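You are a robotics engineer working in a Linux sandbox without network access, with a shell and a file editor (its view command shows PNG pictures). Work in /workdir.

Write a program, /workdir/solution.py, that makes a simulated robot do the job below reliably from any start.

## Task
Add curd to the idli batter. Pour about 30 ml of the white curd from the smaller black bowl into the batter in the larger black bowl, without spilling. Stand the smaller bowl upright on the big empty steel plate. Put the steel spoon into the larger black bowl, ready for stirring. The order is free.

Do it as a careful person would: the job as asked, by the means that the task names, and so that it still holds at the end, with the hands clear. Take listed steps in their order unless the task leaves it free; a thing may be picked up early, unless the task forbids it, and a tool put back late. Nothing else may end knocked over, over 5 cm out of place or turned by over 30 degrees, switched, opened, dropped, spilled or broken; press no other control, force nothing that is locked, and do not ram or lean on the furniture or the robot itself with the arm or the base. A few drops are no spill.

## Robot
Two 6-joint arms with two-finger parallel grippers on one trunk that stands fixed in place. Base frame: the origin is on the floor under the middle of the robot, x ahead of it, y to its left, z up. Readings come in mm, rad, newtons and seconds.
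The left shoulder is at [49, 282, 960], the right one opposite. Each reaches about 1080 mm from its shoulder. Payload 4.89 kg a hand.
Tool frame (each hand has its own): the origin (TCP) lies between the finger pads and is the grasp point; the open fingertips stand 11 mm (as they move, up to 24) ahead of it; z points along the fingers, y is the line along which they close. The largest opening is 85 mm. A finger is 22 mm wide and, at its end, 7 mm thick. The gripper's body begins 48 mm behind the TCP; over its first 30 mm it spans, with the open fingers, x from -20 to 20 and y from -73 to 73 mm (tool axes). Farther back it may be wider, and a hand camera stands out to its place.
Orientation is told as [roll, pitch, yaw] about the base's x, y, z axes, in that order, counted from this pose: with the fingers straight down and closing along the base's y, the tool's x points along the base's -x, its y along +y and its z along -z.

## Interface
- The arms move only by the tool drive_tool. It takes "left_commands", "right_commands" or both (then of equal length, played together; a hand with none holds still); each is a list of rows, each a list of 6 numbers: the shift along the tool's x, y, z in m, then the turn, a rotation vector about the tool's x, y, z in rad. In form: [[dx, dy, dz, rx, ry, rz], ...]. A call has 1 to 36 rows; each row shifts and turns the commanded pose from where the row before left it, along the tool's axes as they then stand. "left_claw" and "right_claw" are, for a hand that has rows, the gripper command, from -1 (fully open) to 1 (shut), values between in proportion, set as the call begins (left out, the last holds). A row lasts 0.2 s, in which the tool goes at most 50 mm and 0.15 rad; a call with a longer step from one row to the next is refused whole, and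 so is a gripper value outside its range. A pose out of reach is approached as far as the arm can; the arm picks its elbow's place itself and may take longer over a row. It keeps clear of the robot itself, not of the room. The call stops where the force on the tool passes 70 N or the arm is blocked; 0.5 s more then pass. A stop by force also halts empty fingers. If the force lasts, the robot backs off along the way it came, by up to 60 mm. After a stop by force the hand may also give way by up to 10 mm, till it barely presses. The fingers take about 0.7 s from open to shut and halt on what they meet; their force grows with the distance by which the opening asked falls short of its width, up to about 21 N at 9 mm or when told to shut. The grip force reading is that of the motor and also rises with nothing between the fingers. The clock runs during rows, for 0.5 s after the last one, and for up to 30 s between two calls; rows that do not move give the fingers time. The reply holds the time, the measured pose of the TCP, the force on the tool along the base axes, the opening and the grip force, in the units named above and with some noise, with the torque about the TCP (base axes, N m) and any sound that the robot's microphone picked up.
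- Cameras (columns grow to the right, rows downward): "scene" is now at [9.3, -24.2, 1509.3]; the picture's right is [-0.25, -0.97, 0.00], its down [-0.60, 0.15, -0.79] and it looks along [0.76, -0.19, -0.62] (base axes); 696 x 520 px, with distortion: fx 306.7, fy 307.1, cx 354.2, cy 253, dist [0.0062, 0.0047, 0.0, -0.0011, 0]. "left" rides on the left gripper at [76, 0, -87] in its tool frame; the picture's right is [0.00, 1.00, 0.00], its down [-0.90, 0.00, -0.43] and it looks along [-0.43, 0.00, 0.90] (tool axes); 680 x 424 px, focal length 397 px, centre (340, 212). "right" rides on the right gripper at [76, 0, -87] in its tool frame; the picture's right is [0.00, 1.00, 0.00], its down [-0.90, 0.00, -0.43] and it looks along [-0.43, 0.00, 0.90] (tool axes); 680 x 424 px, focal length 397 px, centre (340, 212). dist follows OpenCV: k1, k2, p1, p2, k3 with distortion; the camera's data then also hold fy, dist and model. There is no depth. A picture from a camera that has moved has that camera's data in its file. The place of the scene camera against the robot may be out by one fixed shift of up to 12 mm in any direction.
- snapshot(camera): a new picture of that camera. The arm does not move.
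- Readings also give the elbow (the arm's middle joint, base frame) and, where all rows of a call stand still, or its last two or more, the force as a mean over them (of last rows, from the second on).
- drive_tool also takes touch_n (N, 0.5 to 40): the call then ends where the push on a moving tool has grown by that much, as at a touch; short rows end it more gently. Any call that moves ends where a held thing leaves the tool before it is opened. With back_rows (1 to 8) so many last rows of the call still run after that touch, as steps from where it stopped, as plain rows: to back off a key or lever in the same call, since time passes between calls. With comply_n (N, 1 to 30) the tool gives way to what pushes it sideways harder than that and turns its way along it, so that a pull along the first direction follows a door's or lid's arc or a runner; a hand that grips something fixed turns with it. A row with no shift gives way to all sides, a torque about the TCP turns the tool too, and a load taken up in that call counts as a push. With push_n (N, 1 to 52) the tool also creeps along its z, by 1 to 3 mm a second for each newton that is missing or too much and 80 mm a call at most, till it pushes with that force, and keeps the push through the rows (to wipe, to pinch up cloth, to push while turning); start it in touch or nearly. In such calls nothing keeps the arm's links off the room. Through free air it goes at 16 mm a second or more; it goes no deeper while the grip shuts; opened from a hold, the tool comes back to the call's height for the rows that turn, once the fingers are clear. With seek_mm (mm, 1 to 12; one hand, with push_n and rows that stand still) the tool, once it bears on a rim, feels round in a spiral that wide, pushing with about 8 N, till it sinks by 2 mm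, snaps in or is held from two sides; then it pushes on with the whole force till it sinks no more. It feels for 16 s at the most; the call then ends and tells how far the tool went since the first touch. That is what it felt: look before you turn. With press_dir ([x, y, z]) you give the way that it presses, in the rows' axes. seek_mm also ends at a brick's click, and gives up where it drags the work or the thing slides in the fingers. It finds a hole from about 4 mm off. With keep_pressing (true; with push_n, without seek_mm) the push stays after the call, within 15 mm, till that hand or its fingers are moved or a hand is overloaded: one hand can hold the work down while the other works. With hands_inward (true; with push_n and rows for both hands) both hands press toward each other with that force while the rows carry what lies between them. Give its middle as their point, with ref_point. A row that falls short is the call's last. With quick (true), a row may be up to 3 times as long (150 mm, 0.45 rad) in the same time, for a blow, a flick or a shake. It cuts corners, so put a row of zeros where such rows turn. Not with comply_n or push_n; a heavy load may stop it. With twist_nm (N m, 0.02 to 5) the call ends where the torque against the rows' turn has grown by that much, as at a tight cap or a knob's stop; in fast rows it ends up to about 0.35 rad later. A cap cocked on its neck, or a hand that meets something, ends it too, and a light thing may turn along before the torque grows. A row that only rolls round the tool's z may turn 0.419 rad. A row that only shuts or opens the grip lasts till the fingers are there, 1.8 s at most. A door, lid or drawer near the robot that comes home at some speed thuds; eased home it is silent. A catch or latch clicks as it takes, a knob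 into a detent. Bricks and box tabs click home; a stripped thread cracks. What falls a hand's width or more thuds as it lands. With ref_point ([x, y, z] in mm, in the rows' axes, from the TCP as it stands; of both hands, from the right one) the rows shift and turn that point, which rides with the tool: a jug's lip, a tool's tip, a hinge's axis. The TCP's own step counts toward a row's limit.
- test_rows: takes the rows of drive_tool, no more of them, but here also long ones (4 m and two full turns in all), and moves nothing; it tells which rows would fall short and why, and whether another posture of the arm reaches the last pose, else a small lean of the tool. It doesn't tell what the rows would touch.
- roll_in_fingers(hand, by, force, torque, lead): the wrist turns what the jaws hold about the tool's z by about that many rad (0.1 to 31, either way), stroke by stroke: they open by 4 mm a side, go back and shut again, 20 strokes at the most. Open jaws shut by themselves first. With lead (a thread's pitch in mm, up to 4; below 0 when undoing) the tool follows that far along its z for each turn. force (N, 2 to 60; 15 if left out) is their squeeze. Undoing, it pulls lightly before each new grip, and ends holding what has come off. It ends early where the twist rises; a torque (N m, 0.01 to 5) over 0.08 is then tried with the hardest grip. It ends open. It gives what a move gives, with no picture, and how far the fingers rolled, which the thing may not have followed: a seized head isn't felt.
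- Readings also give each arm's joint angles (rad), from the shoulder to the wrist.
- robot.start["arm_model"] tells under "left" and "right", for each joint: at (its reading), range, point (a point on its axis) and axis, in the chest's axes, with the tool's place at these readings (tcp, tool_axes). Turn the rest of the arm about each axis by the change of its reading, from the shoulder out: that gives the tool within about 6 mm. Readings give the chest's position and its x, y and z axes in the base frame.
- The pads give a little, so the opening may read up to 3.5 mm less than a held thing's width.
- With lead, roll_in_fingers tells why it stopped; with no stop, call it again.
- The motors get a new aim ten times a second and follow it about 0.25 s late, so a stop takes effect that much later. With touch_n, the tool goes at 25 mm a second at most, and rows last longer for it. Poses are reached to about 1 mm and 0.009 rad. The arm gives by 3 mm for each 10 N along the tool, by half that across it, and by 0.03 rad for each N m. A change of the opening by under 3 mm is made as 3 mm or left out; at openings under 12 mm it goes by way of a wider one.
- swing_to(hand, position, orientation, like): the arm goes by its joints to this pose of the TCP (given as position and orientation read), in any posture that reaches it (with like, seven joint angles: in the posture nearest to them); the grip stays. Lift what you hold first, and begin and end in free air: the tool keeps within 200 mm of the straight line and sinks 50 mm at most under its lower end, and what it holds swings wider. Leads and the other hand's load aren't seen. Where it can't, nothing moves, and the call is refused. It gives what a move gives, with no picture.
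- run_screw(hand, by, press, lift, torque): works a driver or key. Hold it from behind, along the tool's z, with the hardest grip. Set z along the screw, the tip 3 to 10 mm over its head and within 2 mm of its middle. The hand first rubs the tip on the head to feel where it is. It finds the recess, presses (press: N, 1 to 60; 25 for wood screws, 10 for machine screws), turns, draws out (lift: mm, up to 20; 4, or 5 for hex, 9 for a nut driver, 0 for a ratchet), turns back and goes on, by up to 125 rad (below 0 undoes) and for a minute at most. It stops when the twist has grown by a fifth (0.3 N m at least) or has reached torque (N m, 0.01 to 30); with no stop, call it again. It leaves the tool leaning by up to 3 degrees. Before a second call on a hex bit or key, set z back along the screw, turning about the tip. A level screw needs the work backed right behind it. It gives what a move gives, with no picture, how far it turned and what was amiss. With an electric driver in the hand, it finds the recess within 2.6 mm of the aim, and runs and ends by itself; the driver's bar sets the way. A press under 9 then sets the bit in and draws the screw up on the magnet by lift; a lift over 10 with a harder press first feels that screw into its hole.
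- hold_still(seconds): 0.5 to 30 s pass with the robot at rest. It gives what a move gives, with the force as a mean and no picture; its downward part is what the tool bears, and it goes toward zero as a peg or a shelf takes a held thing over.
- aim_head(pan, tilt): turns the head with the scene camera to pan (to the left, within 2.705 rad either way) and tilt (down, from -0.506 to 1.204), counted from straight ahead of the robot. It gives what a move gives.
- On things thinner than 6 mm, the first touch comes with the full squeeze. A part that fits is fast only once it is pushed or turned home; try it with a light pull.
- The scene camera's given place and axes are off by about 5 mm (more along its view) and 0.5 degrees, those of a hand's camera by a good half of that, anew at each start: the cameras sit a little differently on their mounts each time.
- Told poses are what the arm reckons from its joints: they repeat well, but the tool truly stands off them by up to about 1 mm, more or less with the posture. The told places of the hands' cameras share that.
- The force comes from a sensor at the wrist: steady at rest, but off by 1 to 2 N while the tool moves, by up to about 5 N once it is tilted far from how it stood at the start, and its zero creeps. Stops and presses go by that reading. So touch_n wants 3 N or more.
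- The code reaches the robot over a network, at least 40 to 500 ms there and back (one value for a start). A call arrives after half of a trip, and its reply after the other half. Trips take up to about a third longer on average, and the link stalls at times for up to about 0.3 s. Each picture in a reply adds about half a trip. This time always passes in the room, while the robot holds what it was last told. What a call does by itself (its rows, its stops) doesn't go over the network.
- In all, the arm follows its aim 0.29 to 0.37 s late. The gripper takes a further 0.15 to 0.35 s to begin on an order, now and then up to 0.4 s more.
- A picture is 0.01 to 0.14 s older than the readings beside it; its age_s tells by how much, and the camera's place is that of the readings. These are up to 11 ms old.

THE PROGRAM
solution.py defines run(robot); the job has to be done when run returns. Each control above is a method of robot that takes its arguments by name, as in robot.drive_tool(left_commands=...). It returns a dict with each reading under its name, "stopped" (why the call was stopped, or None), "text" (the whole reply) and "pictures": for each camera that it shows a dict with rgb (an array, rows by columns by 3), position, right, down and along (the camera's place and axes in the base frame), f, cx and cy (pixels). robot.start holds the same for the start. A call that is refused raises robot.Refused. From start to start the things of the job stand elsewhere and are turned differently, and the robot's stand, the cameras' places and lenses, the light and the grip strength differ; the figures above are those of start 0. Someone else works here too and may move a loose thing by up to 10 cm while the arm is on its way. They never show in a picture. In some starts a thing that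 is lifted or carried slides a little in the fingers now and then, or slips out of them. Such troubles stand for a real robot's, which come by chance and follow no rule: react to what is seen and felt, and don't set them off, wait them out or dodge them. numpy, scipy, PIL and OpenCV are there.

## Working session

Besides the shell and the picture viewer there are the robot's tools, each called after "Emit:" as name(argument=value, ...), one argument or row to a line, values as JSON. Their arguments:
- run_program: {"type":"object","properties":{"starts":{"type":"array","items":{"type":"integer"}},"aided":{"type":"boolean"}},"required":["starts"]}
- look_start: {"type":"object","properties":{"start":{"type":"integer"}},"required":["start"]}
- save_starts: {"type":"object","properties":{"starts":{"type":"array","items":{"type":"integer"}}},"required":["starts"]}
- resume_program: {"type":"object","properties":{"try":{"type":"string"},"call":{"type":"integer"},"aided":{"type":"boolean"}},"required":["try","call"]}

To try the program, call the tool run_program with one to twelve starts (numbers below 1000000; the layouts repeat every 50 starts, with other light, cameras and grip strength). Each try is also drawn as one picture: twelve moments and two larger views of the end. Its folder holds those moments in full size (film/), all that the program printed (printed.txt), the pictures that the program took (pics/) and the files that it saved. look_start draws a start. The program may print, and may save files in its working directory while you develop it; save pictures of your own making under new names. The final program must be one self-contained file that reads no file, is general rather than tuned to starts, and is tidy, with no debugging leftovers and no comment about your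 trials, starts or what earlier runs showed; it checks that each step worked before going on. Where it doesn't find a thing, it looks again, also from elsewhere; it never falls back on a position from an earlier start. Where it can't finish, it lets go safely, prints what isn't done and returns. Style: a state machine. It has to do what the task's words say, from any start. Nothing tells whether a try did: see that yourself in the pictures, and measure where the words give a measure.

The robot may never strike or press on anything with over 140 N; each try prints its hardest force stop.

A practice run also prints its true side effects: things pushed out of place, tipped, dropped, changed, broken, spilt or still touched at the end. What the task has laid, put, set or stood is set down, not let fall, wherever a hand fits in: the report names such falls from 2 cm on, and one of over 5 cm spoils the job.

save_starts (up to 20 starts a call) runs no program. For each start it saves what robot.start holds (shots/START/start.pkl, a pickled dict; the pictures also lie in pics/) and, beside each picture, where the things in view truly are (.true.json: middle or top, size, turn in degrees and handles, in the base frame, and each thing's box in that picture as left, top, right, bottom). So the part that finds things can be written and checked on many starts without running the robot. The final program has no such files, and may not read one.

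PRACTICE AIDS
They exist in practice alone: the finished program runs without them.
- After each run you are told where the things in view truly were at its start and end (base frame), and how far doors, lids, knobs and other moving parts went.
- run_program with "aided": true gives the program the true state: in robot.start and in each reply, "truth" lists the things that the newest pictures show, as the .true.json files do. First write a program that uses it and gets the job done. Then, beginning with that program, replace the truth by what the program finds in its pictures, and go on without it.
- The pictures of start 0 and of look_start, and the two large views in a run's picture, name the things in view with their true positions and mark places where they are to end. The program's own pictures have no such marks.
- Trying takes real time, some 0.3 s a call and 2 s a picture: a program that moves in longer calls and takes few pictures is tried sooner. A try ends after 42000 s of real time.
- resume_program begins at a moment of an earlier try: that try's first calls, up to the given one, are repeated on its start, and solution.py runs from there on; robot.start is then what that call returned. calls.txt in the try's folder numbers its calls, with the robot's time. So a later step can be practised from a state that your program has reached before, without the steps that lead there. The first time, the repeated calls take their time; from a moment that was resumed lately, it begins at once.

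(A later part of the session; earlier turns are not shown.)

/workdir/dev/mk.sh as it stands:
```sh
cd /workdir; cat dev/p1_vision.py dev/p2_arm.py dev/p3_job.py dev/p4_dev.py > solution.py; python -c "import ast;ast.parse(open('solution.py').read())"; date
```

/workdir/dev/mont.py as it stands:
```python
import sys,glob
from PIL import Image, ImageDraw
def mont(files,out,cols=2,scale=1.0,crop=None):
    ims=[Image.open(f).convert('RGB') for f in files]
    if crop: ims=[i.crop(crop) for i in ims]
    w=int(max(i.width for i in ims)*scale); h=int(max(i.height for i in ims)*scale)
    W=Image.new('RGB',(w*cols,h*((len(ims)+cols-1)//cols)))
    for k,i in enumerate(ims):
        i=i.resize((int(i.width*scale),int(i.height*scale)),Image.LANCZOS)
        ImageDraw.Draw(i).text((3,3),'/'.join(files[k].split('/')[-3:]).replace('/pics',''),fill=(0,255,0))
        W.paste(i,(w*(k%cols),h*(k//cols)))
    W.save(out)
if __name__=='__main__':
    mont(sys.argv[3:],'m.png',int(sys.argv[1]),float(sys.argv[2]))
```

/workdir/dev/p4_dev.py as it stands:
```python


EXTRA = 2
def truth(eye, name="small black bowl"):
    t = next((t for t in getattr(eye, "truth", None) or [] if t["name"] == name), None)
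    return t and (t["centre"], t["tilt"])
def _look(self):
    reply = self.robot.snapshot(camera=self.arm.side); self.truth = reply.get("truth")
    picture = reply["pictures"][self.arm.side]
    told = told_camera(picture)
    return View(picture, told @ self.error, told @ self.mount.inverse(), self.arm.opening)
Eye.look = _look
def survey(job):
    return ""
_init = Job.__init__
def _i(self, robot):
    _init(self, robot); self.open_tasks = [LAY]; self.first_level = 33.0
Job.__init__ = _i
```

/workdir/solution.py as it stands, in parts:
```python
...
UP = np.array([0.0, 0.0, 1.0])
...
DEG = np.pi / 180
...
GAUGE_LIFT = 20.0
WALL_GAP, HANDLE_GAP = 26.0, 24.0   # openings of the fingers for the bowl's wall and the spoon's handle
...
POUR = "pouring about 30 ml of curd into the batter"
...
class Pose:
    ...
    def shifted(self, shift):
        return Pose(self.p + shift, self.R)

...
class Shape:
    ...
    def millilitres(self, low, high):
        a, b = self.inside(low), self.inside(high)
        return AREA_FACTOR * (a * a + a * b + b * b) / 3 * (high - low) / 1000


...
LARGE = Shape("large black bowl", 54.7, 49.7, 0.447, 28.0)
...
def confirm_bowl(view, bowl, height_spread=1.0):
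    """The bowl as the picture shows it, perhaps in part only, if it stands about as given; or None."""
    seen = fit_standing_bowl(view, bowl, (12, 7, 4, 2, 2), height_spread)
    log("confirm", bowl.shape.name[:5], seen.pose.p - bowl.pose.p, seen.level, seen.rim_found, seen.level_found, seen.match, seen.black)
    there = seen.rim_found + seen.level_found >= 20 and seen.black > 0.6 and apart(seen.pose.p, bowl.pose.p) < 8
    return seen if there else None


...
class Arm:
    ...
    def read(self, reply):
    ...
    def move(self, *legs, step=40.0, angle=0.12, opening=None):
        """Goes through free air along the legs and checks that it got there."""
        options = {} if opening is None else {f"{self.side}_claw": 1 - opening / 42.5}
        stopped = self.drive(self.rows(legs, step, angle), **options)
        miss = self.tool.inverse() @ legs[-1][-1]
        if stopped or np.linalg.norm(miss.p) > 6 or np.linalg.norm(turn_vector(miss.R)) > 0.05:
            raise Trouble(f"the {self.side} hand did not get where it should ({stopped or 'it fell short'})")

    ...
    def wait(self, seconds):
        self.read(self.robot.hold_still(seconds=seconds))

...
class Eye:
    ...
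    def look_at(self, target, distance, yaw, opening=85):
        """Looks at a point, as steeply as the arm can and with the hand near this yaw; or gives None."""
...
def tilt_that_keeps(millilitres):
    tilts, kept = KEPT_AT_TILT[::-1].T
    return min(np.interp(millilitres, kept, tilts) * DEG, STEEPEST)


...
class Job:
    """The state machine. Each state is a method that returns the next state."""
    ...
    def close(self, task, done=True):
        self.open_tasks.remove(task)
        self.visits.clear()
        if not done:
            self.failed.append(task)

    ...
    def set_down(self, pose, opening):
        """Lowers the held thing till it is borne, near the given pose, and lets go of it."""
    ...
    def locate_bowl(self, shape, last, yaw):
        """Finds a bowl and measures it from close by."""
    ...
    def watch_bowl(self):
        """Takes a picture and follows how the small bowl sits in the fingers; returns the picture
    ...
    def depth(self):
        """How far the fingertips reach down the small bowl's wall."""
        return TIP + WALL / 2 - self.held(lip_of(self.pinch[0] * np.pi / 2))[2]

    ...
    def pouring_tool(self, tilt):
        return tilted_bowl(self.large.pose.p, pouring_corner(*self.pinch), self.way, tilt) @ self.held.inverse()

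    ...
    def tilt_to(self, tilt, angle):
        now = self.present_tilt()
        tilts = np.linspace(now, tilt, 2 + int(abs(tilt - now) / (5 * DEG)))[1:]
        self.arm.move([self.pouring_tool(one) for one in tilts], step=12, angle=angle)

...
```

Emit:
run_program(
  starts=[1,2,4,7],
  aided=true,
)

```text
start 1: the program ran to its end; ended at 54 s after 29 calls; force stops 0; side effects: none; picture: runs/016_start1/film.png
truly, at the start (base frame, mm): small black bowl middle [885.0, 233.0, 890.0], turned -86.0 degrees; large black bowl middle [768.0, 157.0, 894.0], turned 1.0 degrees; large steel plate middle [625.0, -190.0, 880.0], turned -90.0 degrees; steel spoon middle [609.0, 135.0, 872.0], turned 79.0 degrees; green chilli middle [755.0, -86.0, 891.0], turned 83.0 degrees; green chilli middle [762.0, -98.0, 884.0], turned 176.0 degrees; green chilli middle [752.0, -88.0, 876.0], turned 93.0 degrees; green chilli middle [763.0, -76.0, 882.0], turned -5.0 degrees; yellow dish middle [762.0, -89.0, 881.0], turned -90.0 degrees; green chilli middle [761.0, -88.0, 876.0], turned 90.0 degrees; green chilli middle [776.0, -85.0, 890.0], turned -85.0 degrees; green chilli middle [772.0, -89.0, 876.0], turned 90.0 degrees; red bowl middle [725.0, 17.0, 888.0], turned -90.0 degrees; dal pouch middle [626.0, -435.0, 860.0], turned -94.0 degrees; long spoon middle [643.0, 364.0, 880.0], turned -142.0 degrees; drink stirrer middle [648.0, 369.0, 884.0], turned 179.0 degrees
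truly, at the end (base frame, mm): small black bowl middle [885.0, 233.0, 890.0], turned -86.0 degrees; large black bowl middle [767.0, 157.0, 894.0], turned 2.0 degrees; large steel plate middle [625.0, -190.0, 880.0], turned -90.0 degrees; steel spoon middle [743.0, 125.0, 909.0], turned 50.0 degrees; red bowl middle [725.0, 17.0, 888.0], turned -90.0 degrees; clay bowl middle [912.0, 29.0, 897.0], turned -90.0 degrees; green chilli middle [763.0, -76.0, 882.0], turned -5.0 degrees; green chilli middle [776.0, -85.0, 890.0], turned -85.0 degrees; green chilli middle [755.0, -86.0, 891.0], turned 83.0 degrees; long spoon middle [691.0, 369.0, 875.0], turned -21.0 degrees; yellow dish middle [762.0, -89.0, 881.0], turned -90.0 degrees; green chilli middle [752.0, -88.0, 876.0], turned 93.0 degrees; green chilli middle [761.0, -88.0, 876.0], turned 90.0 degrees; green chilli middle [772.0, -89.0, 876.0], turned 90.0 degrees; green chilli middle [762.0, -98.0, 884.0], turned 176.0 degrees; long spoon middle [643.0, 364.0, 880.0], turned -142.0 degrees
[0] park
[0] next_task
[0] find_spoon
learn large [768.96 156.6  867.6 ] level 32.88 107 106 0.95
learn large [768.6  154.48 868.22] level 33.17 118 120 0.96
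TOP VIEW ml 1.26 
spoon 0.63 [-0.4 -0.4  4. ]
[13] grip_spoon
spoon plans [ 0.97  1.    0.28 -1.  ]
spoon 0.61 [-1.2  1.2  4. ]
spoon 0.6 [0.4 0.4 4. ]
stopped: stopped in row 11 (left hand): the force on the tool changed by as muc
touch True [-0.23 -0.16 -0.32] [0.3 0.3 0.9]
shut [-0.23 -0.16 -0.02] [0.4 0.4 2.1] 9.2
[33] lay_spoon
rest 225.88 0.28
confirm large [-0.13 -0.21  0.  ] 33.17 6 0 1.0 1.0
confirm large [-0.06 -0.08  0.01] 33.17 10 0 1.0 1.0
confirm large [-0.18 -0.01  0.02] 33.17 14 0 1.0 1.0
laid [-0.2 -1.3 -0.2] [-0.14  0.05 -0.49] 9.2 ([738.0, 124.0, 917.0], 37)
[47] check_spoon
confirm large [-0.54 -0.36  0.47] 34.19 104 116 0.92 0.82
handle 0.92 [ 1.6 -1.6  0. ] 6.0
[52] next_task
[52] finish

start 2: the program ran to its end; ended at 55 s after 29 calls; force stops 0; side effects: none; picture: runs/016_start2/film.png
truly, at the start (base frame, mm): small black bowl middle [858.0, 278.0, 890.0], turned 54.0 degrees; large black bowl middle [704.0, 252.0, 894.0], turned -98.0 degrees; large steel plate middle [575.0, -140.0, 880.0], turned -90.0 degrees; steel spoon middle [520.0, 165.0, 871.0], turned 14.0 degrees; long spoon middle [593.0, 468.0, 880.0], turned 152.0 degrees; long spoon middle [592.0, 498.0, 880.0], turned 164.0 degrees; long spoon middle [593.0, 414.0, 880.0], turned -142.0 degrees; drink stirrer middle [652.0, 468.0, 898.0], turned 11.0 degrees; drink stirrer middle [598.0, 419.0, 884.0], turned 179.0 degrees; long spoon middle [598.0, 444.0, 870.0], turned -163.0 degrees; long spoon middle [647.0, 507.0, 880.0], turned 28.0 degrees; long spoon middle [602.0, 483.0, 861.0], turned -161.0 degrees; long spoon middle [642.0, 448.0, 874.0], turned -29.0 degrees; long spoon middle [641.0, 419.0, 875.0], turned -21.0 degrees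; green chilli middle [705.0, -36.0, 891.0], turned 83.0 degrees; green chilli middle [702.0, -38.0, 876.0], turned 93.0 degrees
truly, at the end (base frame, mm): small black bowl middle [858.0, 278.0, 890.0], turned 54.0 degrees; large black bowl middle [704.0, 252.0, 894.0], turned -98.0 degrees; large steel plate middle [575.0, -140.0, 880.0], turned -90.0 degrees; steel spoon middle [671.0, 255.0, 908.0], turned -6.0 degrees; long spoon middle [641.0, 419.0, 875.0], turned -21.0 degrees; long spoon middle [593.0, 414.0, 880.0], turned -142.0 degrees; drink stirrer middle [598.0, 419.0, 884.0], turned 179.0 degrees; long spoon middle [642.0, 448.0, 874.0], turned -29.0 degrees; drink stirrer middle [652.0, 468.0, 898.0], turned 11.0 degrees; long spoon middle [598.0, 444.0, 870.0], turned -163.0 degrees; long spoon middle [593.0, 468.0, 880.0], turned 152.0 degrees; red bowl middle [675.0, 67.0, 888.0], turned -90.0 degrees; long spoon middle [647.0, 507.0, 880.0], turned 28.0 degrees; long spoon middle [602.0, 483.0, 861.0], turned -161.0 degrees; long spoon middle [592.0, 498.0, 880.0], turned 164.0 degrees; clay bowl middle [862.0, 79.0, 897.0], turned -90.0 degrees
[0] park
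[0] next_task
[0] find_spoon
learn large [703.21 250.96 867.55] level 33.07 91 120 0.84
learn large [703.69 251.66 867.04] level 33.16 118 120 0.87
TOP VIEW ml 1.15 
spoon 0.56 [-2.8 -0.4  4. ]
[14] grip_spoon
spoon plans [ 0.79  1.    0.04 -1.  ]
spoon 0.75 [-0.4  1.2  4. ]
spoon 0.62 [2.8 1.2 4. ]
stopped: stopped in row 10 (left hand): the force on the tool changed by as muc
touch True [0.22 0.12 1.06] [-0.2  0.1  0.4]
shut [0.22 0.12 1.36] [-0.4  0.2  1.2] 9.0
[31] lay_spoon
rest 171.96 0.04
confirm large [-0.67  0.87 -0.  ] 33.16 13 0 0.87 0.87
confirm large [-0.57  1.11 -0.03] 33.9 16 1 0.85 0.95
confirm large [-0.9   1.04 -0.08] 34.01 18 4 0.85 0.95
laid [-0.2 -0.4 -1.1] [ 0.24 -0.32 -0.43] 9.0 ([660.0, 258.0, 920.0], 39)
[47] check_spoon
confirm large [0.06 0.4  0.13] 34.3 95 116 0.92 0.77
handle 0.83 [ 5.6 -2.4  0. ] 1.5
[52] next_task
[52] finish

start 4: the program ran to its end; ended at 58 s after 29 calls; force stops 0; side effects: none; picture: runs/016_start4/film.png
truly, at the start (base frame, mm): small black bowl middle [885.0, 283.0, 890.0], turned -86.0 degrees; large black bowl middle [738.0, 247.0, 894.0], turned 53.0 degrees; large steel plate middle [625.0, -140.0, 880.0], turned -90.0 degrees; steel spoon middle [608.0, 240.0, 872.0], turned -73.0 degrees; long spoon middle [643.0, 414.0, 880.0], turned -142.0 degrees; drink stirrer middle [648.0, 419.0, 884.0], turned 179.0 degrees; long spoon middle [643.0, 468.0, 880.0], turned 152.0 degrees; long spoon middle [648.0, 444.0, 870.0], turned -163.0 degrees; long spoon middle [642.0, 498.0, 880.0], turned 164.0 degrees; drink stirrer middle [702.0, 468.0, 898.0], turned 11.0 degrees; long spoon middle [652.0, 483.0, 861.0], turned -161.0 degrees; long spoon middle [691.0, 419.0, 875.0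], turned -21.0 degrees; long spoon middle [692.0, 448.0, 874.0], turned -29.0 degrees; long spoon middle [697.0, 506.0, 880.0], turned 28.0 degrees; green chilli middle [755.0, -36.0, 891.0], turned 83.0 degrees; small spoon middle [647.0, 530.0, 823.0], turned -179.0 degrees
truly, at the end (base frame, mm): small black bowl middle [885.0, 283.0, 890.0], turned -86.0 degrees; large black bowl middle [738.0, 247.0, 894.0], turned 53.0 degrees; large steel plate middle [625.0, -140.0, 880.0], turned -90.0 degrees; steel spoon middle [733.0, 288.0, 909.0], turned -82.0 degrees; long spoon middle [691.0, 419.0, 875.0], turned -21.0 degrees; long spoon middle [643.0, 414.0, 880.0], turned -142.0 degrees; long spoon middle [692.0, 448.0, 874.0], turned -29.0 degrees; drink stirrer middle [702.0, 468.0, 898.0], turned 11.0 degrees; drink stirrer middle [648.0, 419.0, 884.0], turned 179.0 degrees; long spoon middle [648.0, 444.0, 870.0], turned -163.0 degrees; long spoon middle [643.0, 468.0, 880.0], turned 152.0 degrees; long spoon middle [697.0, 506.0, 880.0], turned 28.0 degrees; long spoon middle [652.0, 483.0, 861.0], turned -161.0 degrees; long spoon middle [642.0, 498.0, 880.0], turned 164.0 degrees; red bowl middle [725.0, 67.0, 888.0], turned -90.0 degrees; cutlery caddy middle [670.0, 478.0, 834.0], turned -90.0 degrees
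[0] park
[0] next_task
[0] find_spoon
learn large [737.86 245.92 867.44] level 33.15 106 120 0.88
learn large [739.49 246.44 866.81] level 33.27 118 120 0.96
TOP VIEW ml 1.94 
spoon 0.71 [0.4 0.4 4. ]
[14] grip_spoon
spoon plans [ 0.49  1.    1.22 -1.  ]
spoon 0.69 [-1.2 -0.4  4. ]
spoon 0.63 [-0.4 -0.4  4. ]
stopped: stopped in row 12 (left hand): the force on the tool changed by as muc
touch True [0.28 0.18 1.19] [-0.1  0.   1. ]
shut [0.28 0.08 1.49] [ 0.  -0.1  1.1] 9.3
[34] lay_spoon
rest 97.56 0.49
confirm large [0.53 2.17 0.06] 33.42 48 38 0.82 1.0
confirm large [0.41 2.05 0.04] 34.23 51 53 0.8 1.0
confirm large [0.41 1.98 0.07] 34.25 49 69 0.82 1.0
laid [-1.1 -0.4  1.3] [-0.2  -0.26  0.22] 9.3 ([733.0, 288.0, 915.0], 37)
[49] check_spoon
confirm large [-0.19  0.32 -0.26] 34.53 105 116 0.92 0.82
handle 0.92 [-0.8  9.6  0. ] -1.5
[56] next_task
[56] finish

start 7: the program ran to its end; ended at 59 s after 29 calls; force stops 0; side effects: none; picture: runs/016_start7/film.png
truly, at the start (base frame, mm): small black bowl middle [878.0, 168.0, 890.0], turned 82.0 degrees; large black bowl middle [730.0, 161.0, 894.0], turned 169.0 degrees; large steel plate middle [625.0, -190.0, 880.0], turned -90.0 degrees; steel spoon middle [568.0, 96.0, 872.0], turned -160.0 degrees; long spoon middle [643.0, 364.0, 880.0], turned -142.0 degrees; green chilli middle [755.0, -86.0, 891.0], turned 83.0 degrees; drink stirrer middle [648.0, 369.0, 884.0], turned 179.0 degrees; green chilli middle [762.0, -98.0, 884.0], turned 176.0 degrees; green chilli middle [752.0, -88.0, 876.0], turned 93.0 degrees; long spoon middle [643.0, 418.0, 880.0], turned 152.0 degrees; yellow dish middle [762.0, -89.0, 881.0], turned -90.0 degrees; green chilli middle [763.0, -76.0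, 882.0], turned -5.0 degrees; green chilli middle [776.0, -85.0, 890.0], turned -85.0 degrees; long spoon middle [648.0, 394.0, 870.0], turned -163.0 degrees; green chilli middle [761.0, -88.0, 876.0], turned 90.0 degrees; long spoon middle [642.0, 448.0, 880.0], turned 164.0 degrees
truly, at the end (base frame, mm): small black bowl middle [878.0, 168.0, 890.0], turned 82.0 degrees; large black bowl middle [730.0, 161.0, 894.0], turned 169.0 degrees; large steel plate middle [625.0, -190.0, 880.0], turned -90.0 degrees; steel spoon middle [735.0, 191.0, 907.0], turned -101.0 degrees; long spoon middle [691.0, 369.0, 875.0], turned -21.0 degrees; long spoon middle [643.0, 364.0, 880.0], turned -142.0 degrees; long spoon middle [692.0, 398.0, 874.0], turned -29.0 degrees; drink stirrer middle [648.0, 369.0, 884.0], turned 179.0 degrees; drink stirrer middle [702.0, 418.0, 898.0], turned 11.0 degrees; long spoon middle [648.0, 394.0, 870.0], turned -163.0 degrees; red bowl middle [725.0, 17.0, 888.0], turned -90.0 degrees; long spoon middle [643.0, 418.0, 880.0], turned 152.0 degrees; long spoon middle [697.0, 456.0, 880.0], turned 28.0 degrees; clay bowl middle [912.0, 29.0, 897.0], turned -90.0 degrees; long spoon middle [652.0, 433.0, 861.0], turned -161.0 degrees; long spoon middle [642.0, 448.0, 880.0], turned 164.0 degrees
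[0] park
[0] next_task
[0] find_spoon
learn large [734.85 158.35 869.8 ] level 32.84 104 114 0.91
learn large [730.19 160.56 869.42] level 33.07 107 120 0.86
TOP VIEW ml 0.51 
spoon 0.51 [-2.   0.4  4. ]
[13] grip_spoon
spoon plans [ 0.62  1.    0.18 -1.  ]
spoon 0.5 [-0.4 -0.4  4. ]
spoon 0.71 [-3.6 -0.4  4. ]
stopped: stopped in row 14 (left hand): the force on the tool changed by as muc
touch True [ 0.09  0.3  -1.62] [ 0.1 -0.3  0.8]
shut [ 0.09  0.2  -1.32] [ 0.5 -0.5  1. ] 9.4
[34] lay_spoon
rest 79.0 0.18
confirm large [-0.25 -0.16 -0.03] 33.07 17 0 0.94 1.0
confirm large [ 0.   -0.27 -0.12] 33.07 19 0 0.95 1.0
confirm large [-0.02 -0.11 -0.23] 34.14 21 4 0.96 1.0
laid [ 1.2 -0.9 -0.1] [-0.66  0.44 -0.3 ] 9.4 ([736.0, 196.0, 916.0], 39)
[49] check_spoon
confirm large [ 0.18  0.18 -0.21] 34.24 109 116 0.94 0.88
handle 0.96 [-2.4 -5.6  0. ] -1.5
[57] next_task
[57] finish
```

```bash
cd /workdir && for s in 1 2 4 7; do ls runs/016_start$s/pics/*_left.png | tail -3; done > l.txt; python dev/mont.py 3 0.75 $(cat l.txt)
```

```text
(no output)
```

View /workdir/m.png

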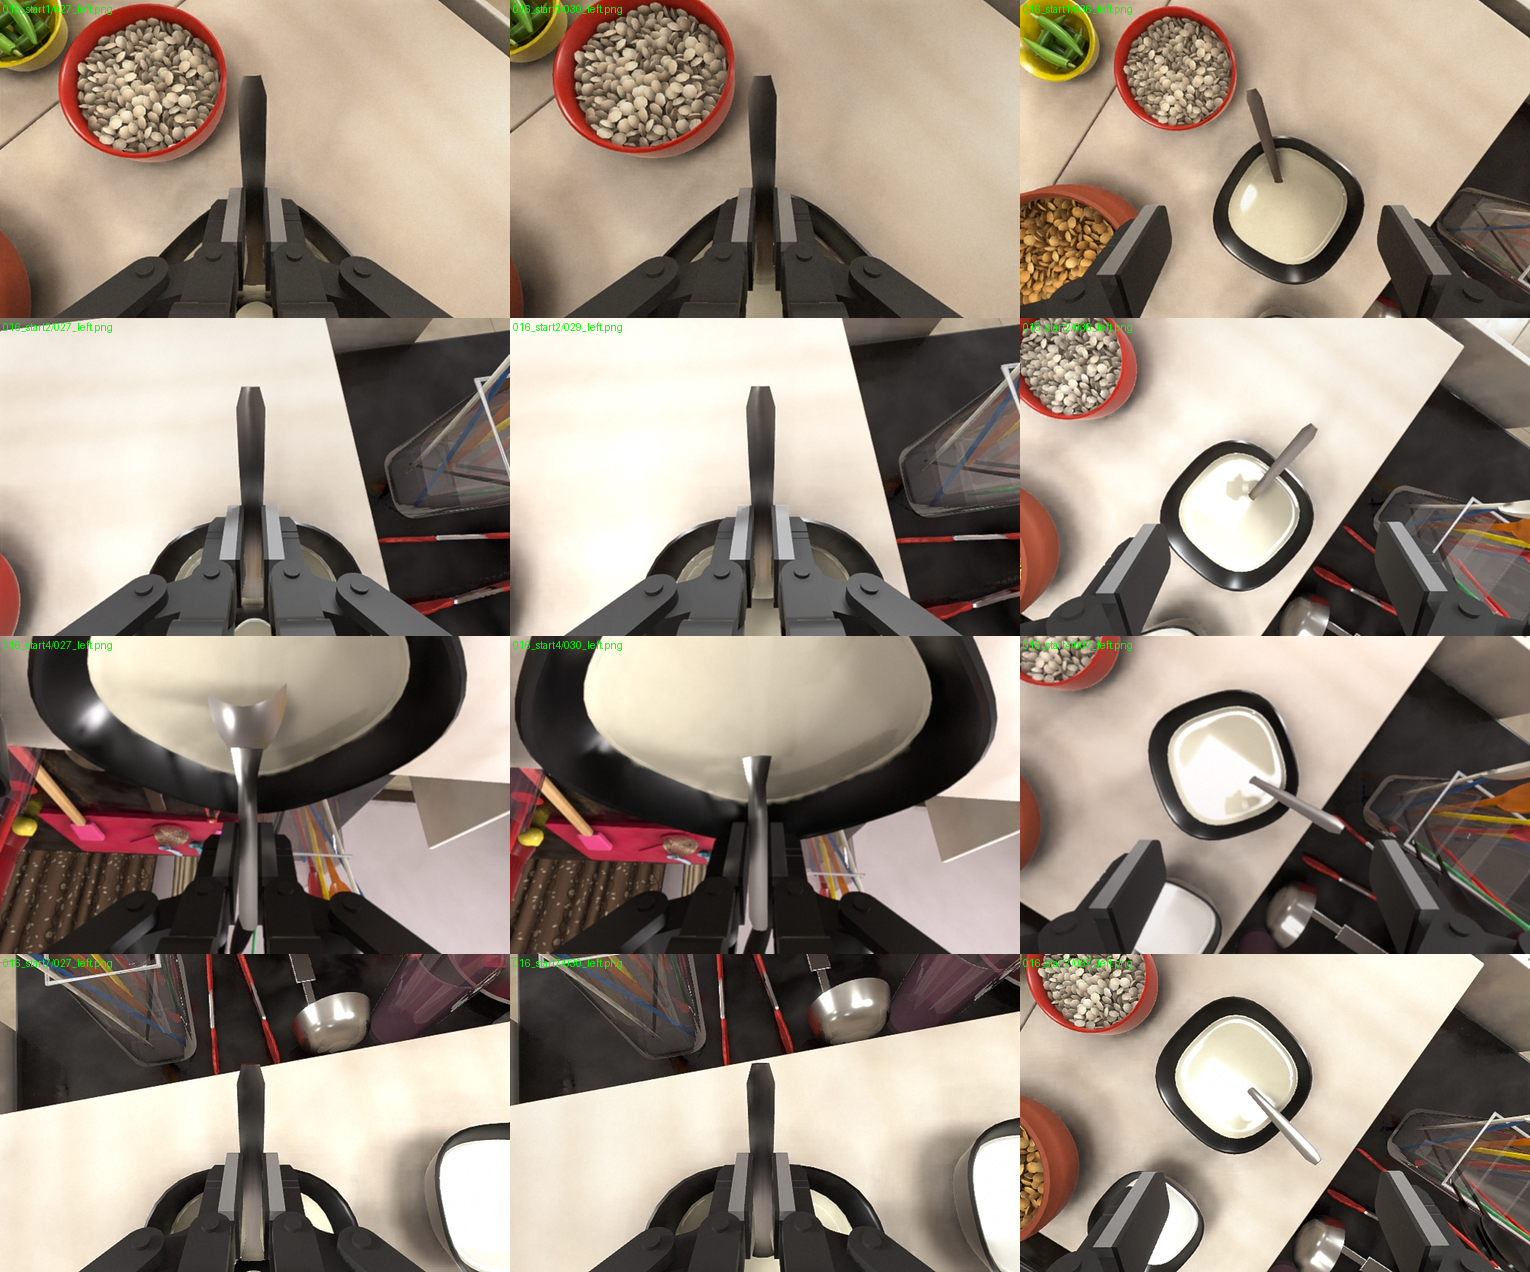

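```bash
cd /workdir && python - <<'EOF'
s=open('dev/p4_dev.py').read()
s=s[:s.index('_init = Job.__init__')]
open('dev/p4_dev.py','w').write(s)
open('dev/x_calib.py','w').write('''
STEEPEST = 112 * DEG
_init = Job.__init__
def _i(self, robot):
    _init(self, robot); self.open_tasks = [POUR]
Job.__init__ = _i
_log = log
def log(*w):
    if w[0] not in ("held", "confirm", "learn") and not str(w[0]).startswith("stopped"): _log(*w)
def _pour(self):
    first = tilt_that_keeps(self.curd) / DEG
    log("first", first, "level0", self.first_level, self.large.level)
    for t in [30, first - 3, first, first + 3, first + 7, first + 13, first + 20, 90, 112]:
        self.arm.move([self.pouring_tool(0.0)], step=15)
        self.tilt_to(max(30, min(t - 6, self.tilt / DEG)) * DEG, 0.08)
        self.tilt = t * DEG
        self.tilt_to(t * DEG, 0.03)
        self.arm.wait(4 if t < 100 else 12)
        self.watch_bowl()
        self.tilt_to(0.0, 0.11)
        self.arm.move([self.pouring_tool(0.0).shifted(UP * GAUGE_LIFT)], step=15)
        seen = confirm_bowl(self.watch_bowl(), self.large)
        if seen is None:
            return self.seek_batter
        self.large = replace(self.large, level=seen.level)
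        log("CAL", t, seen.level, LARGE.millilitres(self.first_level, seen.level), seen.level_found, "depth", self.depth())
    self.close(POUR)
    self.set_down(self.small.pose, WALL_GAP)
    self.large = self.locate_bowl(LARGE, self.large, -1.2)
    log("TOP", self.large.level, LARGE.millilitres(self.first_level, self.large.level))
    self.eye.look_at(self.small.pose.p + UP * 20, 170, 1.0)
    return None
_pour.__name__ = "pour"
Job.pour = _pour
''')
EOF
sh dev/mk.sh; cat dev/x_calib.py >> solution.py
```

```text
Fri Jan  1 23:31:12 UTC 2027
```

Emit:
run_program(
  starts=[1,2,4,5],
  aided=true,
)

```text
start 1: the program ran to its end; ended at 102 s after 34 calls; force stops 0; side effects: none; picture: runs/017_start1/film.png
truly, at the start (base frame, mm): small black bowl middle [885.0, 233.0, 890.0], turned -86.0 degrees; large black bowl middle [768.0, 157.0, 894.0], turned 1.0 degrees; large steel plate middle [625.0, -190.0, 880.0], turned -90.0 degrees; steel spoon middle [609.0, 135.0, 872.0], turned 79.0 degrees; green chilli middle [755.0, -86.0, 891.0], turned 83.0 degrees; green chilli middle [762.0, -98.0, 884.0], turned 176.0 degrees; green chilli middle [752.0, -88.0, 876.0], turned 93.0 degrees; green chilli middle [763.0, -76.0, 882.0], turned -5.0 degrees; yellow dish middle [762.0, -89.0, 881.0], turned -90.0 degrees; green chilli middle [761.0, -88.0, 876.0], turned 90.0 degrees; green chilli middle [776.0, -85.0, 890.0], turned -85.0 degrees; green chilli middle [772.0, -89.0, 876.0], turned 90.0 degrees; red bowl middle [725.0, 17.0, 888.0], turned -90.0 degrees; dal pouch middle [626.0, -435.0, 860.0], turned -94.0 degrees; long spoon middle [643.0, 364.0, 880.0], turned -142.0 degrees; drink stirrer middle [648.0, 369.0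, 884.0], turned 179.0 degrees
truly, at the end (base frame, mm): small black bowl middle [885.0, 233.0, 890.0], turned -86.0 degrees; large black bowl middle [768.0, 157.0, 894.0], turned 1.0 degrees; large steel plate middle [625.0, -190.0, 880.0], turned -90.0 degrees; steel spoon middle [609.0, 135.0, 872.0], turned 79.0 degrees; long spoon middle [691.0, 369.0, 875.0], turned -21.0 degrees; pink tumbler middle [935.0, 352.0, 819.0], turned -90.0 degrees; long spoon middle [692.0, 398.0, 874.0], turned -29.0 degrees; clay bowl middle [912.0, 29.0, 897.0], turned -90.0 degrees; drink stirrer middle [702.0, 418.0, 898.0], turned 11.0 degrees; long spoon middle [643.0, 364.0, 880.0], turned -142.0 degrees; drink stirrer middle [648.0, 369.0, 884.0], turned 179.0 degrees; white plate middle [1165.0, 147.0, 944.0], turned -90.0 degrees; ladle middle [850.0, 464.0, 802.0], turned -90.0 degrees; long spoon middle [648.0, 394.0, 870.0], turned -163.0 degrees; long spoon middle [643.0, 418.0, 880.0], turned 152.0 degrees; beetroot idli middle [1076.0, 18.0, 910.0]
[0] park
[0] next_task
[0] find_batter
[10] find_curd
curd 76.1
[19] grip_bowl
pinches [(inf, 0, 0), (inf, 1, 1), (inf, 2, -1)]
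grip_bowl: no grip on the small bowl is within reach
[19] recover
[19] next_task
[19] find_batter
[26] find_curd
curd 76.1
[33] grip_bowl
pinches [(inf, 0, 0), (inf, 1, 1), (inf, 2, -1)]
grip_bowl: no grip on the small bowl is within reach
[33] recover
[33] next_task
[33] find_batter
[39] find_curd
curd 76.1
[46] grip_bowl
pinches [(inf, 0, 0), (inf, 1, 1), (inf, 2, -1)]
grip_bowl: no grip on the small bowl is within reach
[46] recover
[46] next_task
[46] find_batter
[53] find_curd
curd 76.1
[59] grip_bowl
pinches [(inf, 0, 0), (inf, 1, 1), (inf, 2, -1)]
grip_bowl: no grip on the small bowl is within reach
[59] recover
[59] next_task
[59] find_batter
[66] find_curd
curd 76.1
[73] grip_bowl
pinches [(inf, 0, 0), (inf, 1, 1), (inf, 2, -1)]
grip_bowl: no grip on the small bowl is within reach
[73] recover
[73] next_task
[73] find_batter
[80] find_curd
curd 76.1
[86] grip_bowl
pinches [(inf, 0, 0), (inf, 1, 1), (inf, 2, -1)]
grip_bowl: no grip on the small bowl is within reach
[86] recover
[86] next_task
[86] find_batter
[93] find_curd
curd 76.1
[99] grip_bowl
pinches [(inf, 0, 0), (inf, 1, 1), (inf, 2, -1)]
grip_bowl: no grip on the small bowl is within reach
[99] recover
[99] next_task
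[99] find_batter
[99] recover
[99] next_task
[99] finish
Not done: pouring about 30 ml of curd into the batter.

start 2: the program ran to its end; ended at 285 s after 126 calls; force stops 0; side effects: none; picture: runs/017_start2/film.png
truly, at the start (base frame, mm): small black bowl middle [858.0, 278.0, 890.0], turned 54.0 degrees; large black bowl middle [704.0, 252.0, 894.0], turned -98.0 degrees; large steel plate middle [575.0, -140.0, 880.0], turned -90.0 degrees; steel spoon middle [520.0, 165.0, 871.0], turned 14.0 degrees; long spoon middle [593.0, 468.0, 880.0], turned 152.0 degrees; long spoon middle [592.0, 498.0, 880.0], turned 164.0 degrees; long spoon middle [593.0, 414.0, 880.0], turned -142.0 degrees; drink stirrer middle [652.0, 468.0, 898.0], turned 11.0 degrees; drink stirrer middle [598.0, 419.0, 884.0], turned 179.0 degrees; long spoon middle [598.0, 444.0, 870.0], turned -163.0 degrees; long spoon middle [647.0, 507.0, 880.0], turned 28.0 degrees; long spoon middle [602.0, 483.0, 861.0], turned -161.0 degrees; long spoon middle [642.0, 448.0, 874.0], turned -29.0 degrees; long spoon middle [641.0, 419.0, 875.0], turned -21.0 degrees; green chilli middle [705.0, -36.0, 891.0], turned 83.0 degrees; green chilli middle [702.0, -38.0, 876.0], turned 93.0 degrees
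truly, at the end (base frame, mm): small black bowl middle [869.0, 273.0, 890.0], turned 64.0 degrees; large black bowl middle [704.0, 252.0, 894.0], turned -98.0 degrees; large steel plate middle [575.0, -140.0, 880.0], turned -90.0 degrees; steel spoon middle [520.0, 165.0, 871.0], turned 14.0 degrees; long spoon middle [641.0, 419.0, 875.0], turned -21.0 degrees; long spoon middle [642.0, 448.0, 874.0], turned -29.0 degrees; drink stirrer middle [652.0, 468.0, 898.0], turned 11.0 degrees; pink tumbler middle [885.0, 402.0, 819.0], turned -90.0 degrees; clay bowl middle [862.0, 79.0, 897.0], turned -90.0 degrees; long spoon middle [593.0, 414.0, 880.0], turned -142.0 degrees; drink stirrer middle [598.0, 419.0, 884.0], turned 179.0 degrees; long spoon middle [647.0, 507.0, 880.0], turned 28.0 degrees; long spoon middle [598.0, 444.0, 870.0], turned -163.0 degrees; long spoon middle [593.0, 468.0, 880.0], turned 152.0 degrees; ladle middle [800.0, 514.0, 802.0], turned -90.0 degrees; red bowl middle [675.0, 67.0, 888.0], turned -90.0 degrees
[0] park
[0] next_task
[0] find_batter
[11] find_curd
curd 74.88
[21] grip_bowl
pinches [(3.0, 1, 1), (3.6, 2, 1), (4.6, 2, -1)]
[34] aim
way -230.93 inf
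aim: the pour is out of reach with this grip
[34] recover
[34] put_back
set down True [0.08 0.37 5.46] [-0.1  0.   1.1]
[47] next_task
[47] find_batter
[53] find_curd
curd 74.88
[60] grip_bowl
pinches [(3.0, 1, 1), (3.6, 2, 1), (4.6, 2, -1)]
[73] aim
way -231.51 inf
aim: the pour is out of reach with this grip
[73] recover
[73] put_back
set down True [-0.63 -0.31 10.03] [-0.3  1.4  1.5]
[85] next_task
[85] find_batter
[91] find_curd
curd 74.88
[97] grip_bowl
pinches [(2.9, 1, 1), (3.7, 2, 1), (4.7, 2, -1)]
[111] aim
way -229.06 inf
aim: the pour is out of reach with this grip
[111] recover
[111] put_back
set down True [-0.58  0.23 -0.74] [0.2 0.4 1.7]
[124] next_task
[124] find_batter
[130] find_curd
curd 74.88
[137] grip_bowl
pinches [(2.7, 1, 1), (3.8, 2, 1), (4.7, 2, -1)]
[150] aim
way -227.86 inf
aim: the pour is out of reach with this grip
[150] recover
[150] put_back
set down True [ 0.04 -0.25  1.47] [0.4 0.8 0.8]
[163] next_task
[163] find_batter
[169] find_curd
curd 74.88
[176] grip_bowl
pinches [(2.5, 1, 1), (3.9, 2, 1), (4.8, 2, -1)]
[188] aim
way -224.28 inf
aim: the pour is out of reach with this grip
[188] recover
[188] put_back
set down True [-0.5  -0.05  1.52] [0.7 0.7 1. ]
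[202] next_task
[202] find_batter
[208] find_curd
curd 74.88
[215] grip_bowl
pinches [(2.3, 1, 1), (3.9, 2, 1), (4.9, 2, -1)]
[228] aim
way -222.47 inf
aim: the pour is out of reach with this grip
[228] recover
[228] put_back
set down True [0.17 0.03 0.91] [0.1 0.7 1.3]
[241] next_task
[241] find_batter
[248] find_curd
curd 74.88
[254] grip_bowl
pinches [(2.2, 1, 1), (4.0, 2, 1), (5.0, 2, -1)]
[267] aim
way -220.74 inf
aim: the pour is out of reach with this grip
[267] recover
[267] put_back
set down True [0.54 0.3  0.29] [0.2 0.7 1.5]
[281] next_task
[281] find_batter
[281] recover
[283] next_task
[283] finish
Not done: pouring about 30 ml of curd into the batter.

start 4: the program ran to its end; ended at 236 s after 100 calls; force stops 0; side effects: spoon was pushed out of place; spoon was pushed out of place; spoon was pushed out of place; spoon was pushed out of place; picture: runs/017_start4/film.png
truly, at the start (base frame, mm): small black bowl middle [885.0, 283.0, 890.0], turned -86.0 degrees; large black bowl middle [738.0, 247.0, 894.0], turned 53.0 degrees; large steel plate middle [625.0, -140.0, 880.0], turned -90.0 degrees; steel spoon middle [608.0, 240.0, 872.0], turned -73.0 degrees; long spoon middle [643.0, 414.0, 880.0], turned -142.0 degrees; drink stirrer middle [648.0, 419.0, 884.0], turned 179.0 degrees; long spoon middle [643.0, 468.0, 880.0], turned 152.0 degrees; long spoon middle [648.0, 444.0, 870.0], turned -163.0 degrees; long spoon middle [642.0, 498.0, 880.0], turned 164.0 degrees; drink stirrer middle [702.0, 468.0, 898.0], turned 11.0 degrees; long spoon middle [652.0, 483.0, 861.0], turned -161.0 degrees; long spoon middle [691.0, 419.0, 875.0], turned -21.0 degrees; long spoon middle [692.0, 448.0, 874.0], turned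 -29.0 degrees; long spoon middle [697.0, 506.0, 880.0], turned 28.0 degrees; green chilli middle [755.0, -36.0, 891.0], turned 83.0 degrees; small spoon middle [647.0, 530.0, 823.0], turned -179.0 degrees
truly, at the end (base frame, mm): small black bowl middle [886.0, 284.0, 890.0], turned -86.0 degrees; large black bowl middle [738.0, 247.0, 894.0], turned 53.0 degrees; large steel plate middle [625.0, -140.0, 880.0], turned -90.0 degrees; steel spoon middle [608.0, 240.0, 872.0], turned -73.0 degrees; pink tumbler middle [935.0, 402.0, 819.0], turned -90.0 degrees; long spoon middle [689.0, 416.0, 871.0], turned -23.0 degrees; ladle middle [850.0, 514.0, 802.0], turned -90.0 degrees; long spoon middle [694.0, 450.0, 871.0], turned -24.0 degrees; clay bowl middle [912.0, 79.0, 897.0], turned -90.0 degrees; drink stirrer middle [703.0, 465.0, 889.0], turned 23.0 degrees; long spoon middle [693.0, 462.0, 871.0], turned -2.0 degrees; long spoon middle [699.0, 503.0, 873.0], turned 10.0 degrees; long spoon middle [646.0, 416.0, 880.0], turned -154.0 degrees; drink stirrer middle [651.0, 417.0, 884.0], turned 176.0 degrees; long spoon middle [687.0, 498.0, 854.0], turned -19.0 degrees; long spoon middle [666.0, 448.0, 864.0], turned -170.0 degrees
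[0] park
[0] next_task
[0] find_batter
[11] find_curd
curd 94.99
[20] grip_bowl
pinches [(4.3, 2, -1), (inf, 0, 0), (inf, 1, 1)]
[37] aim
way 48.79 3.49
[42] pour
first 40.89 level0 33.29 33.38
CAL 30 33.43 1.08 36 depth 14.2
CAL 37.89 33.4 0.8 37 depth 14.2
CAL 40.89 33.42 0.97 39 depth 14.2
CAL 43.89 35.7 18.1 48 depth 14.2
CAL 47.89 34.88 11.9 31 depth 14.2
CAL 53.89 35.96 20.17 47 depth 14.2
CAL 60.89 39.25 46.34 42 depth 14.2
CAL 90 41.5 65.17 33 depth 14.2
CAL 112 43.0 78.23 33 depth 14.2
set down True [-0.34  0.21  0.01] [ 0.4 -0.1  0.7]
TOP 42.73 75.88

start 5: the program ran to its end; ended at 176 s after 88 calls; force stops 0; side effects: curd bowl tipped; curd bowl was dropped, not set down; picture: runs/017_start5/film.png
truly, at the start (base frame, mm): small black bowl middle [896.0, 209.0, 890.0], turned -100.0 degrees; large black bowl middle [733.0, 165.0, 894.0], turned 178.0 degrees; large steel plate middle [625.0, -190.0, 880.0], turned -90.0 degrees; steel spoon middle [597.0, 236.0, 872.0], turned -144.0 degrees; long spoon middle [643.0, 364.0, 880.0], turned -142.0 degrees; drink stirrer middle [648.0, 369.0, 884.0], turned 179.0 degrees; long spoon middle [643.0, 418.0, 880.0], turned 152.0 degrees; long spoon middle [648.0, 394.0, 870.0], turned -163.0 degrees; long spoon middle [642.0, 448.0, 880.0], turned 164.0 degrees; long spoon middle [691.0, 369.0, 875.0], turned -21.0 degrees; drink stirrer middle [702.0, 418.0, 898.0], turned 11.0 degrees; long spoon middle [652.0, 433.0, 861.0], turned -161.0 degrees; long spoon middle [692.0, 398.0, 874.0], turned -29.0 degrees; long spoon middle [697.0, 456.0, 880.0], turned 28.0 degrees; green chilli middle [755.0, -86.0, 891.0], turned 83.0 degrees; green chilli middle [752.0, -88.0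, 876.0], turned 93.0 degrees
truly, at the end (base frame, mm): small black bowl middle [657.0, 120.0, 901.0], turned -63.0 degrees; large black bowl middle [734.0, 165.0, 894.0], turned 177.0 degrees; large steel plate middle [625.0, -190.0, 880.0], turned -90.0 degrees; steel spoon middle [597.0, 236.0, 872.0], turned -144.0 degrees; red bowl middle [725.0, 17.0, 888.0], turned -90.0 degrees; green chilli middle [755.0, -86.0, 891.0], turned 83.0 degrees; green chilli middle [763.0, -76.0, 882.0], turned -5.0 degrees; green chilli middle [752.0, -88.0, 876.0], turned 93.0 degrees; green chilli middle [762.0, -98.0, 884.0], turned 176.0 degrees; yellow dish middle [762.0, -89.0, 881.0], turned -90.0 degrees; green chilli middle [776.0, -85.0, 890.0], turned -85.0 degrees; green chilli middle [761.0, -88.0, 876.0], turned 90.0 degrees; green chilli middle [772.0, -89.0, 876.0], turned 90.0 degrees
[0] park
[0] next_task
[0] find_batter
[10] find_curd
curd 94.22
[19] grip_bowl
pinches [(4.7, 2, -1), (6.5, 1, -1), (inf, 0, 0)]
[37] aim
way 65.93 3.33
[41] pour
first 41.23 level0 33.26 33.33
CAL 30 33.42 1.17 52 depth 6.32
CAL 38.23 33.39 1.01 52 depth 6.32
CAL 41.23 33.38 0.9 54 depth 6.32
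CAL 44.23 34.97 12.8 47 depth 6.32
CAL 48.23 36.02 20.8 41 depth 6.32
pour: the left hand did not get where it should (stopped in row 4 (left hand): the held thing left the tool; the commanded pose is now the measured one)
[132] recover
[132] next_task
[132] find_batter
[136] find_curd
[176] give_up
[176] recover
[176] next_task
[176] finish
Not done: pouring about 30 ml of curd into the batter.
```

```bash
cd /workdir && ls runs/017_start5/pics | grep left.png | tr '\n' ' ' && sed -n '14,80p' runs/017_start5/calls.txt | tr '\n' ';' && python dev/mont.py 4 0.55 $(ls runs/017_start5/pics/*_left.png | sed -n '6,25p')
```

```text
000_left.png 004_left.png 006_left.png 009_left.png 011_left.png 014_left.png 017_left.png 021_left.png 024_left.png 030_left.png 034_left.png 041_left.png 044_left.png 051_left.png 054_left.png 061_left.png 064_left.png 071_left.png 074_left.png 081_left.png 086_left.png 088_left.png 091_left.png 093_left.png 095_left.png 098_left.png 100_left.png 102_left.png 105_left.png 107_left.png 109_left.png 14 31.9 s snapshot;15 34.4 s drive_tool;16 36.7 s drive_tool;17 36.8 s snapshot;18 41.1 s drive_tool;19 41.2 s snapshot;20 42.9 s drive_tool;21 45.4 s drive_tool;22 46.2 s drive_tool;23 50.9 s hold_still;24 50.9 s snapshot;25 53.1 s drive_tool;26 54.6 s drive_tool;27 54.7 s snapshot;28 56.3 s drive_tool;29 58.8 s drive_tool;30 60.9 s drive_tool;31 65.5 s hold_still;32 65.6 s snapshot;33 68.1 s drive_tool;34 69.6 s drive_tool;35 69.7 s snapshot;36 71.3 s drive_tool;37 74.0 s drive_tool;38 75.9 s drive_tool;39 80.5 s hold_still;40 80.6 s snapshot;41 83.2 s drive_tool;42 84.6 s drive_tool;43 84.7 s snapshot;44 86.3 s drive_tool;45 89.2 s drive_tool;46 91.1 s drive_tool;47 95.7 s hold_still;48 95.8 s snapshot;49 98.6 s drive_tool;50 100.1 s drive_tool;51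 100.2 s snapshot;52 101.8 s drive_tool;53 104.8 s drive_tool;54 106.7 s drive_tool;55 111.3 s hold_still;56 111.4 s snapshot;57 114.2 s drive_tool;58 115.7 s drive_tool;59 115.8 s snapshot;60 117.4 s drive_tool;61 120.7 s drive_tool;62 122.6 s drive_tool;63 127.2 s hold_still;64 127.3 s snapshot;65 130.3 s drive_tool;66 132.0 s drive_tool;67 135.6 s drive_tool;68 135.6 s snapshot;69 141.8 s drive_tool;70 141.9 s snapshot;71 146.5 s drive_tool;72 146.6 s snapshot;73 149.1 s drive_tool;74 149.2 s snapshot;75 153.1 s drive_tool;76 153.2 s snapshot;77 156.1 s drive_tool;78 156.2 s snapshot;79 160.2 s drive_tool;80 160.3 s snapshot;
```

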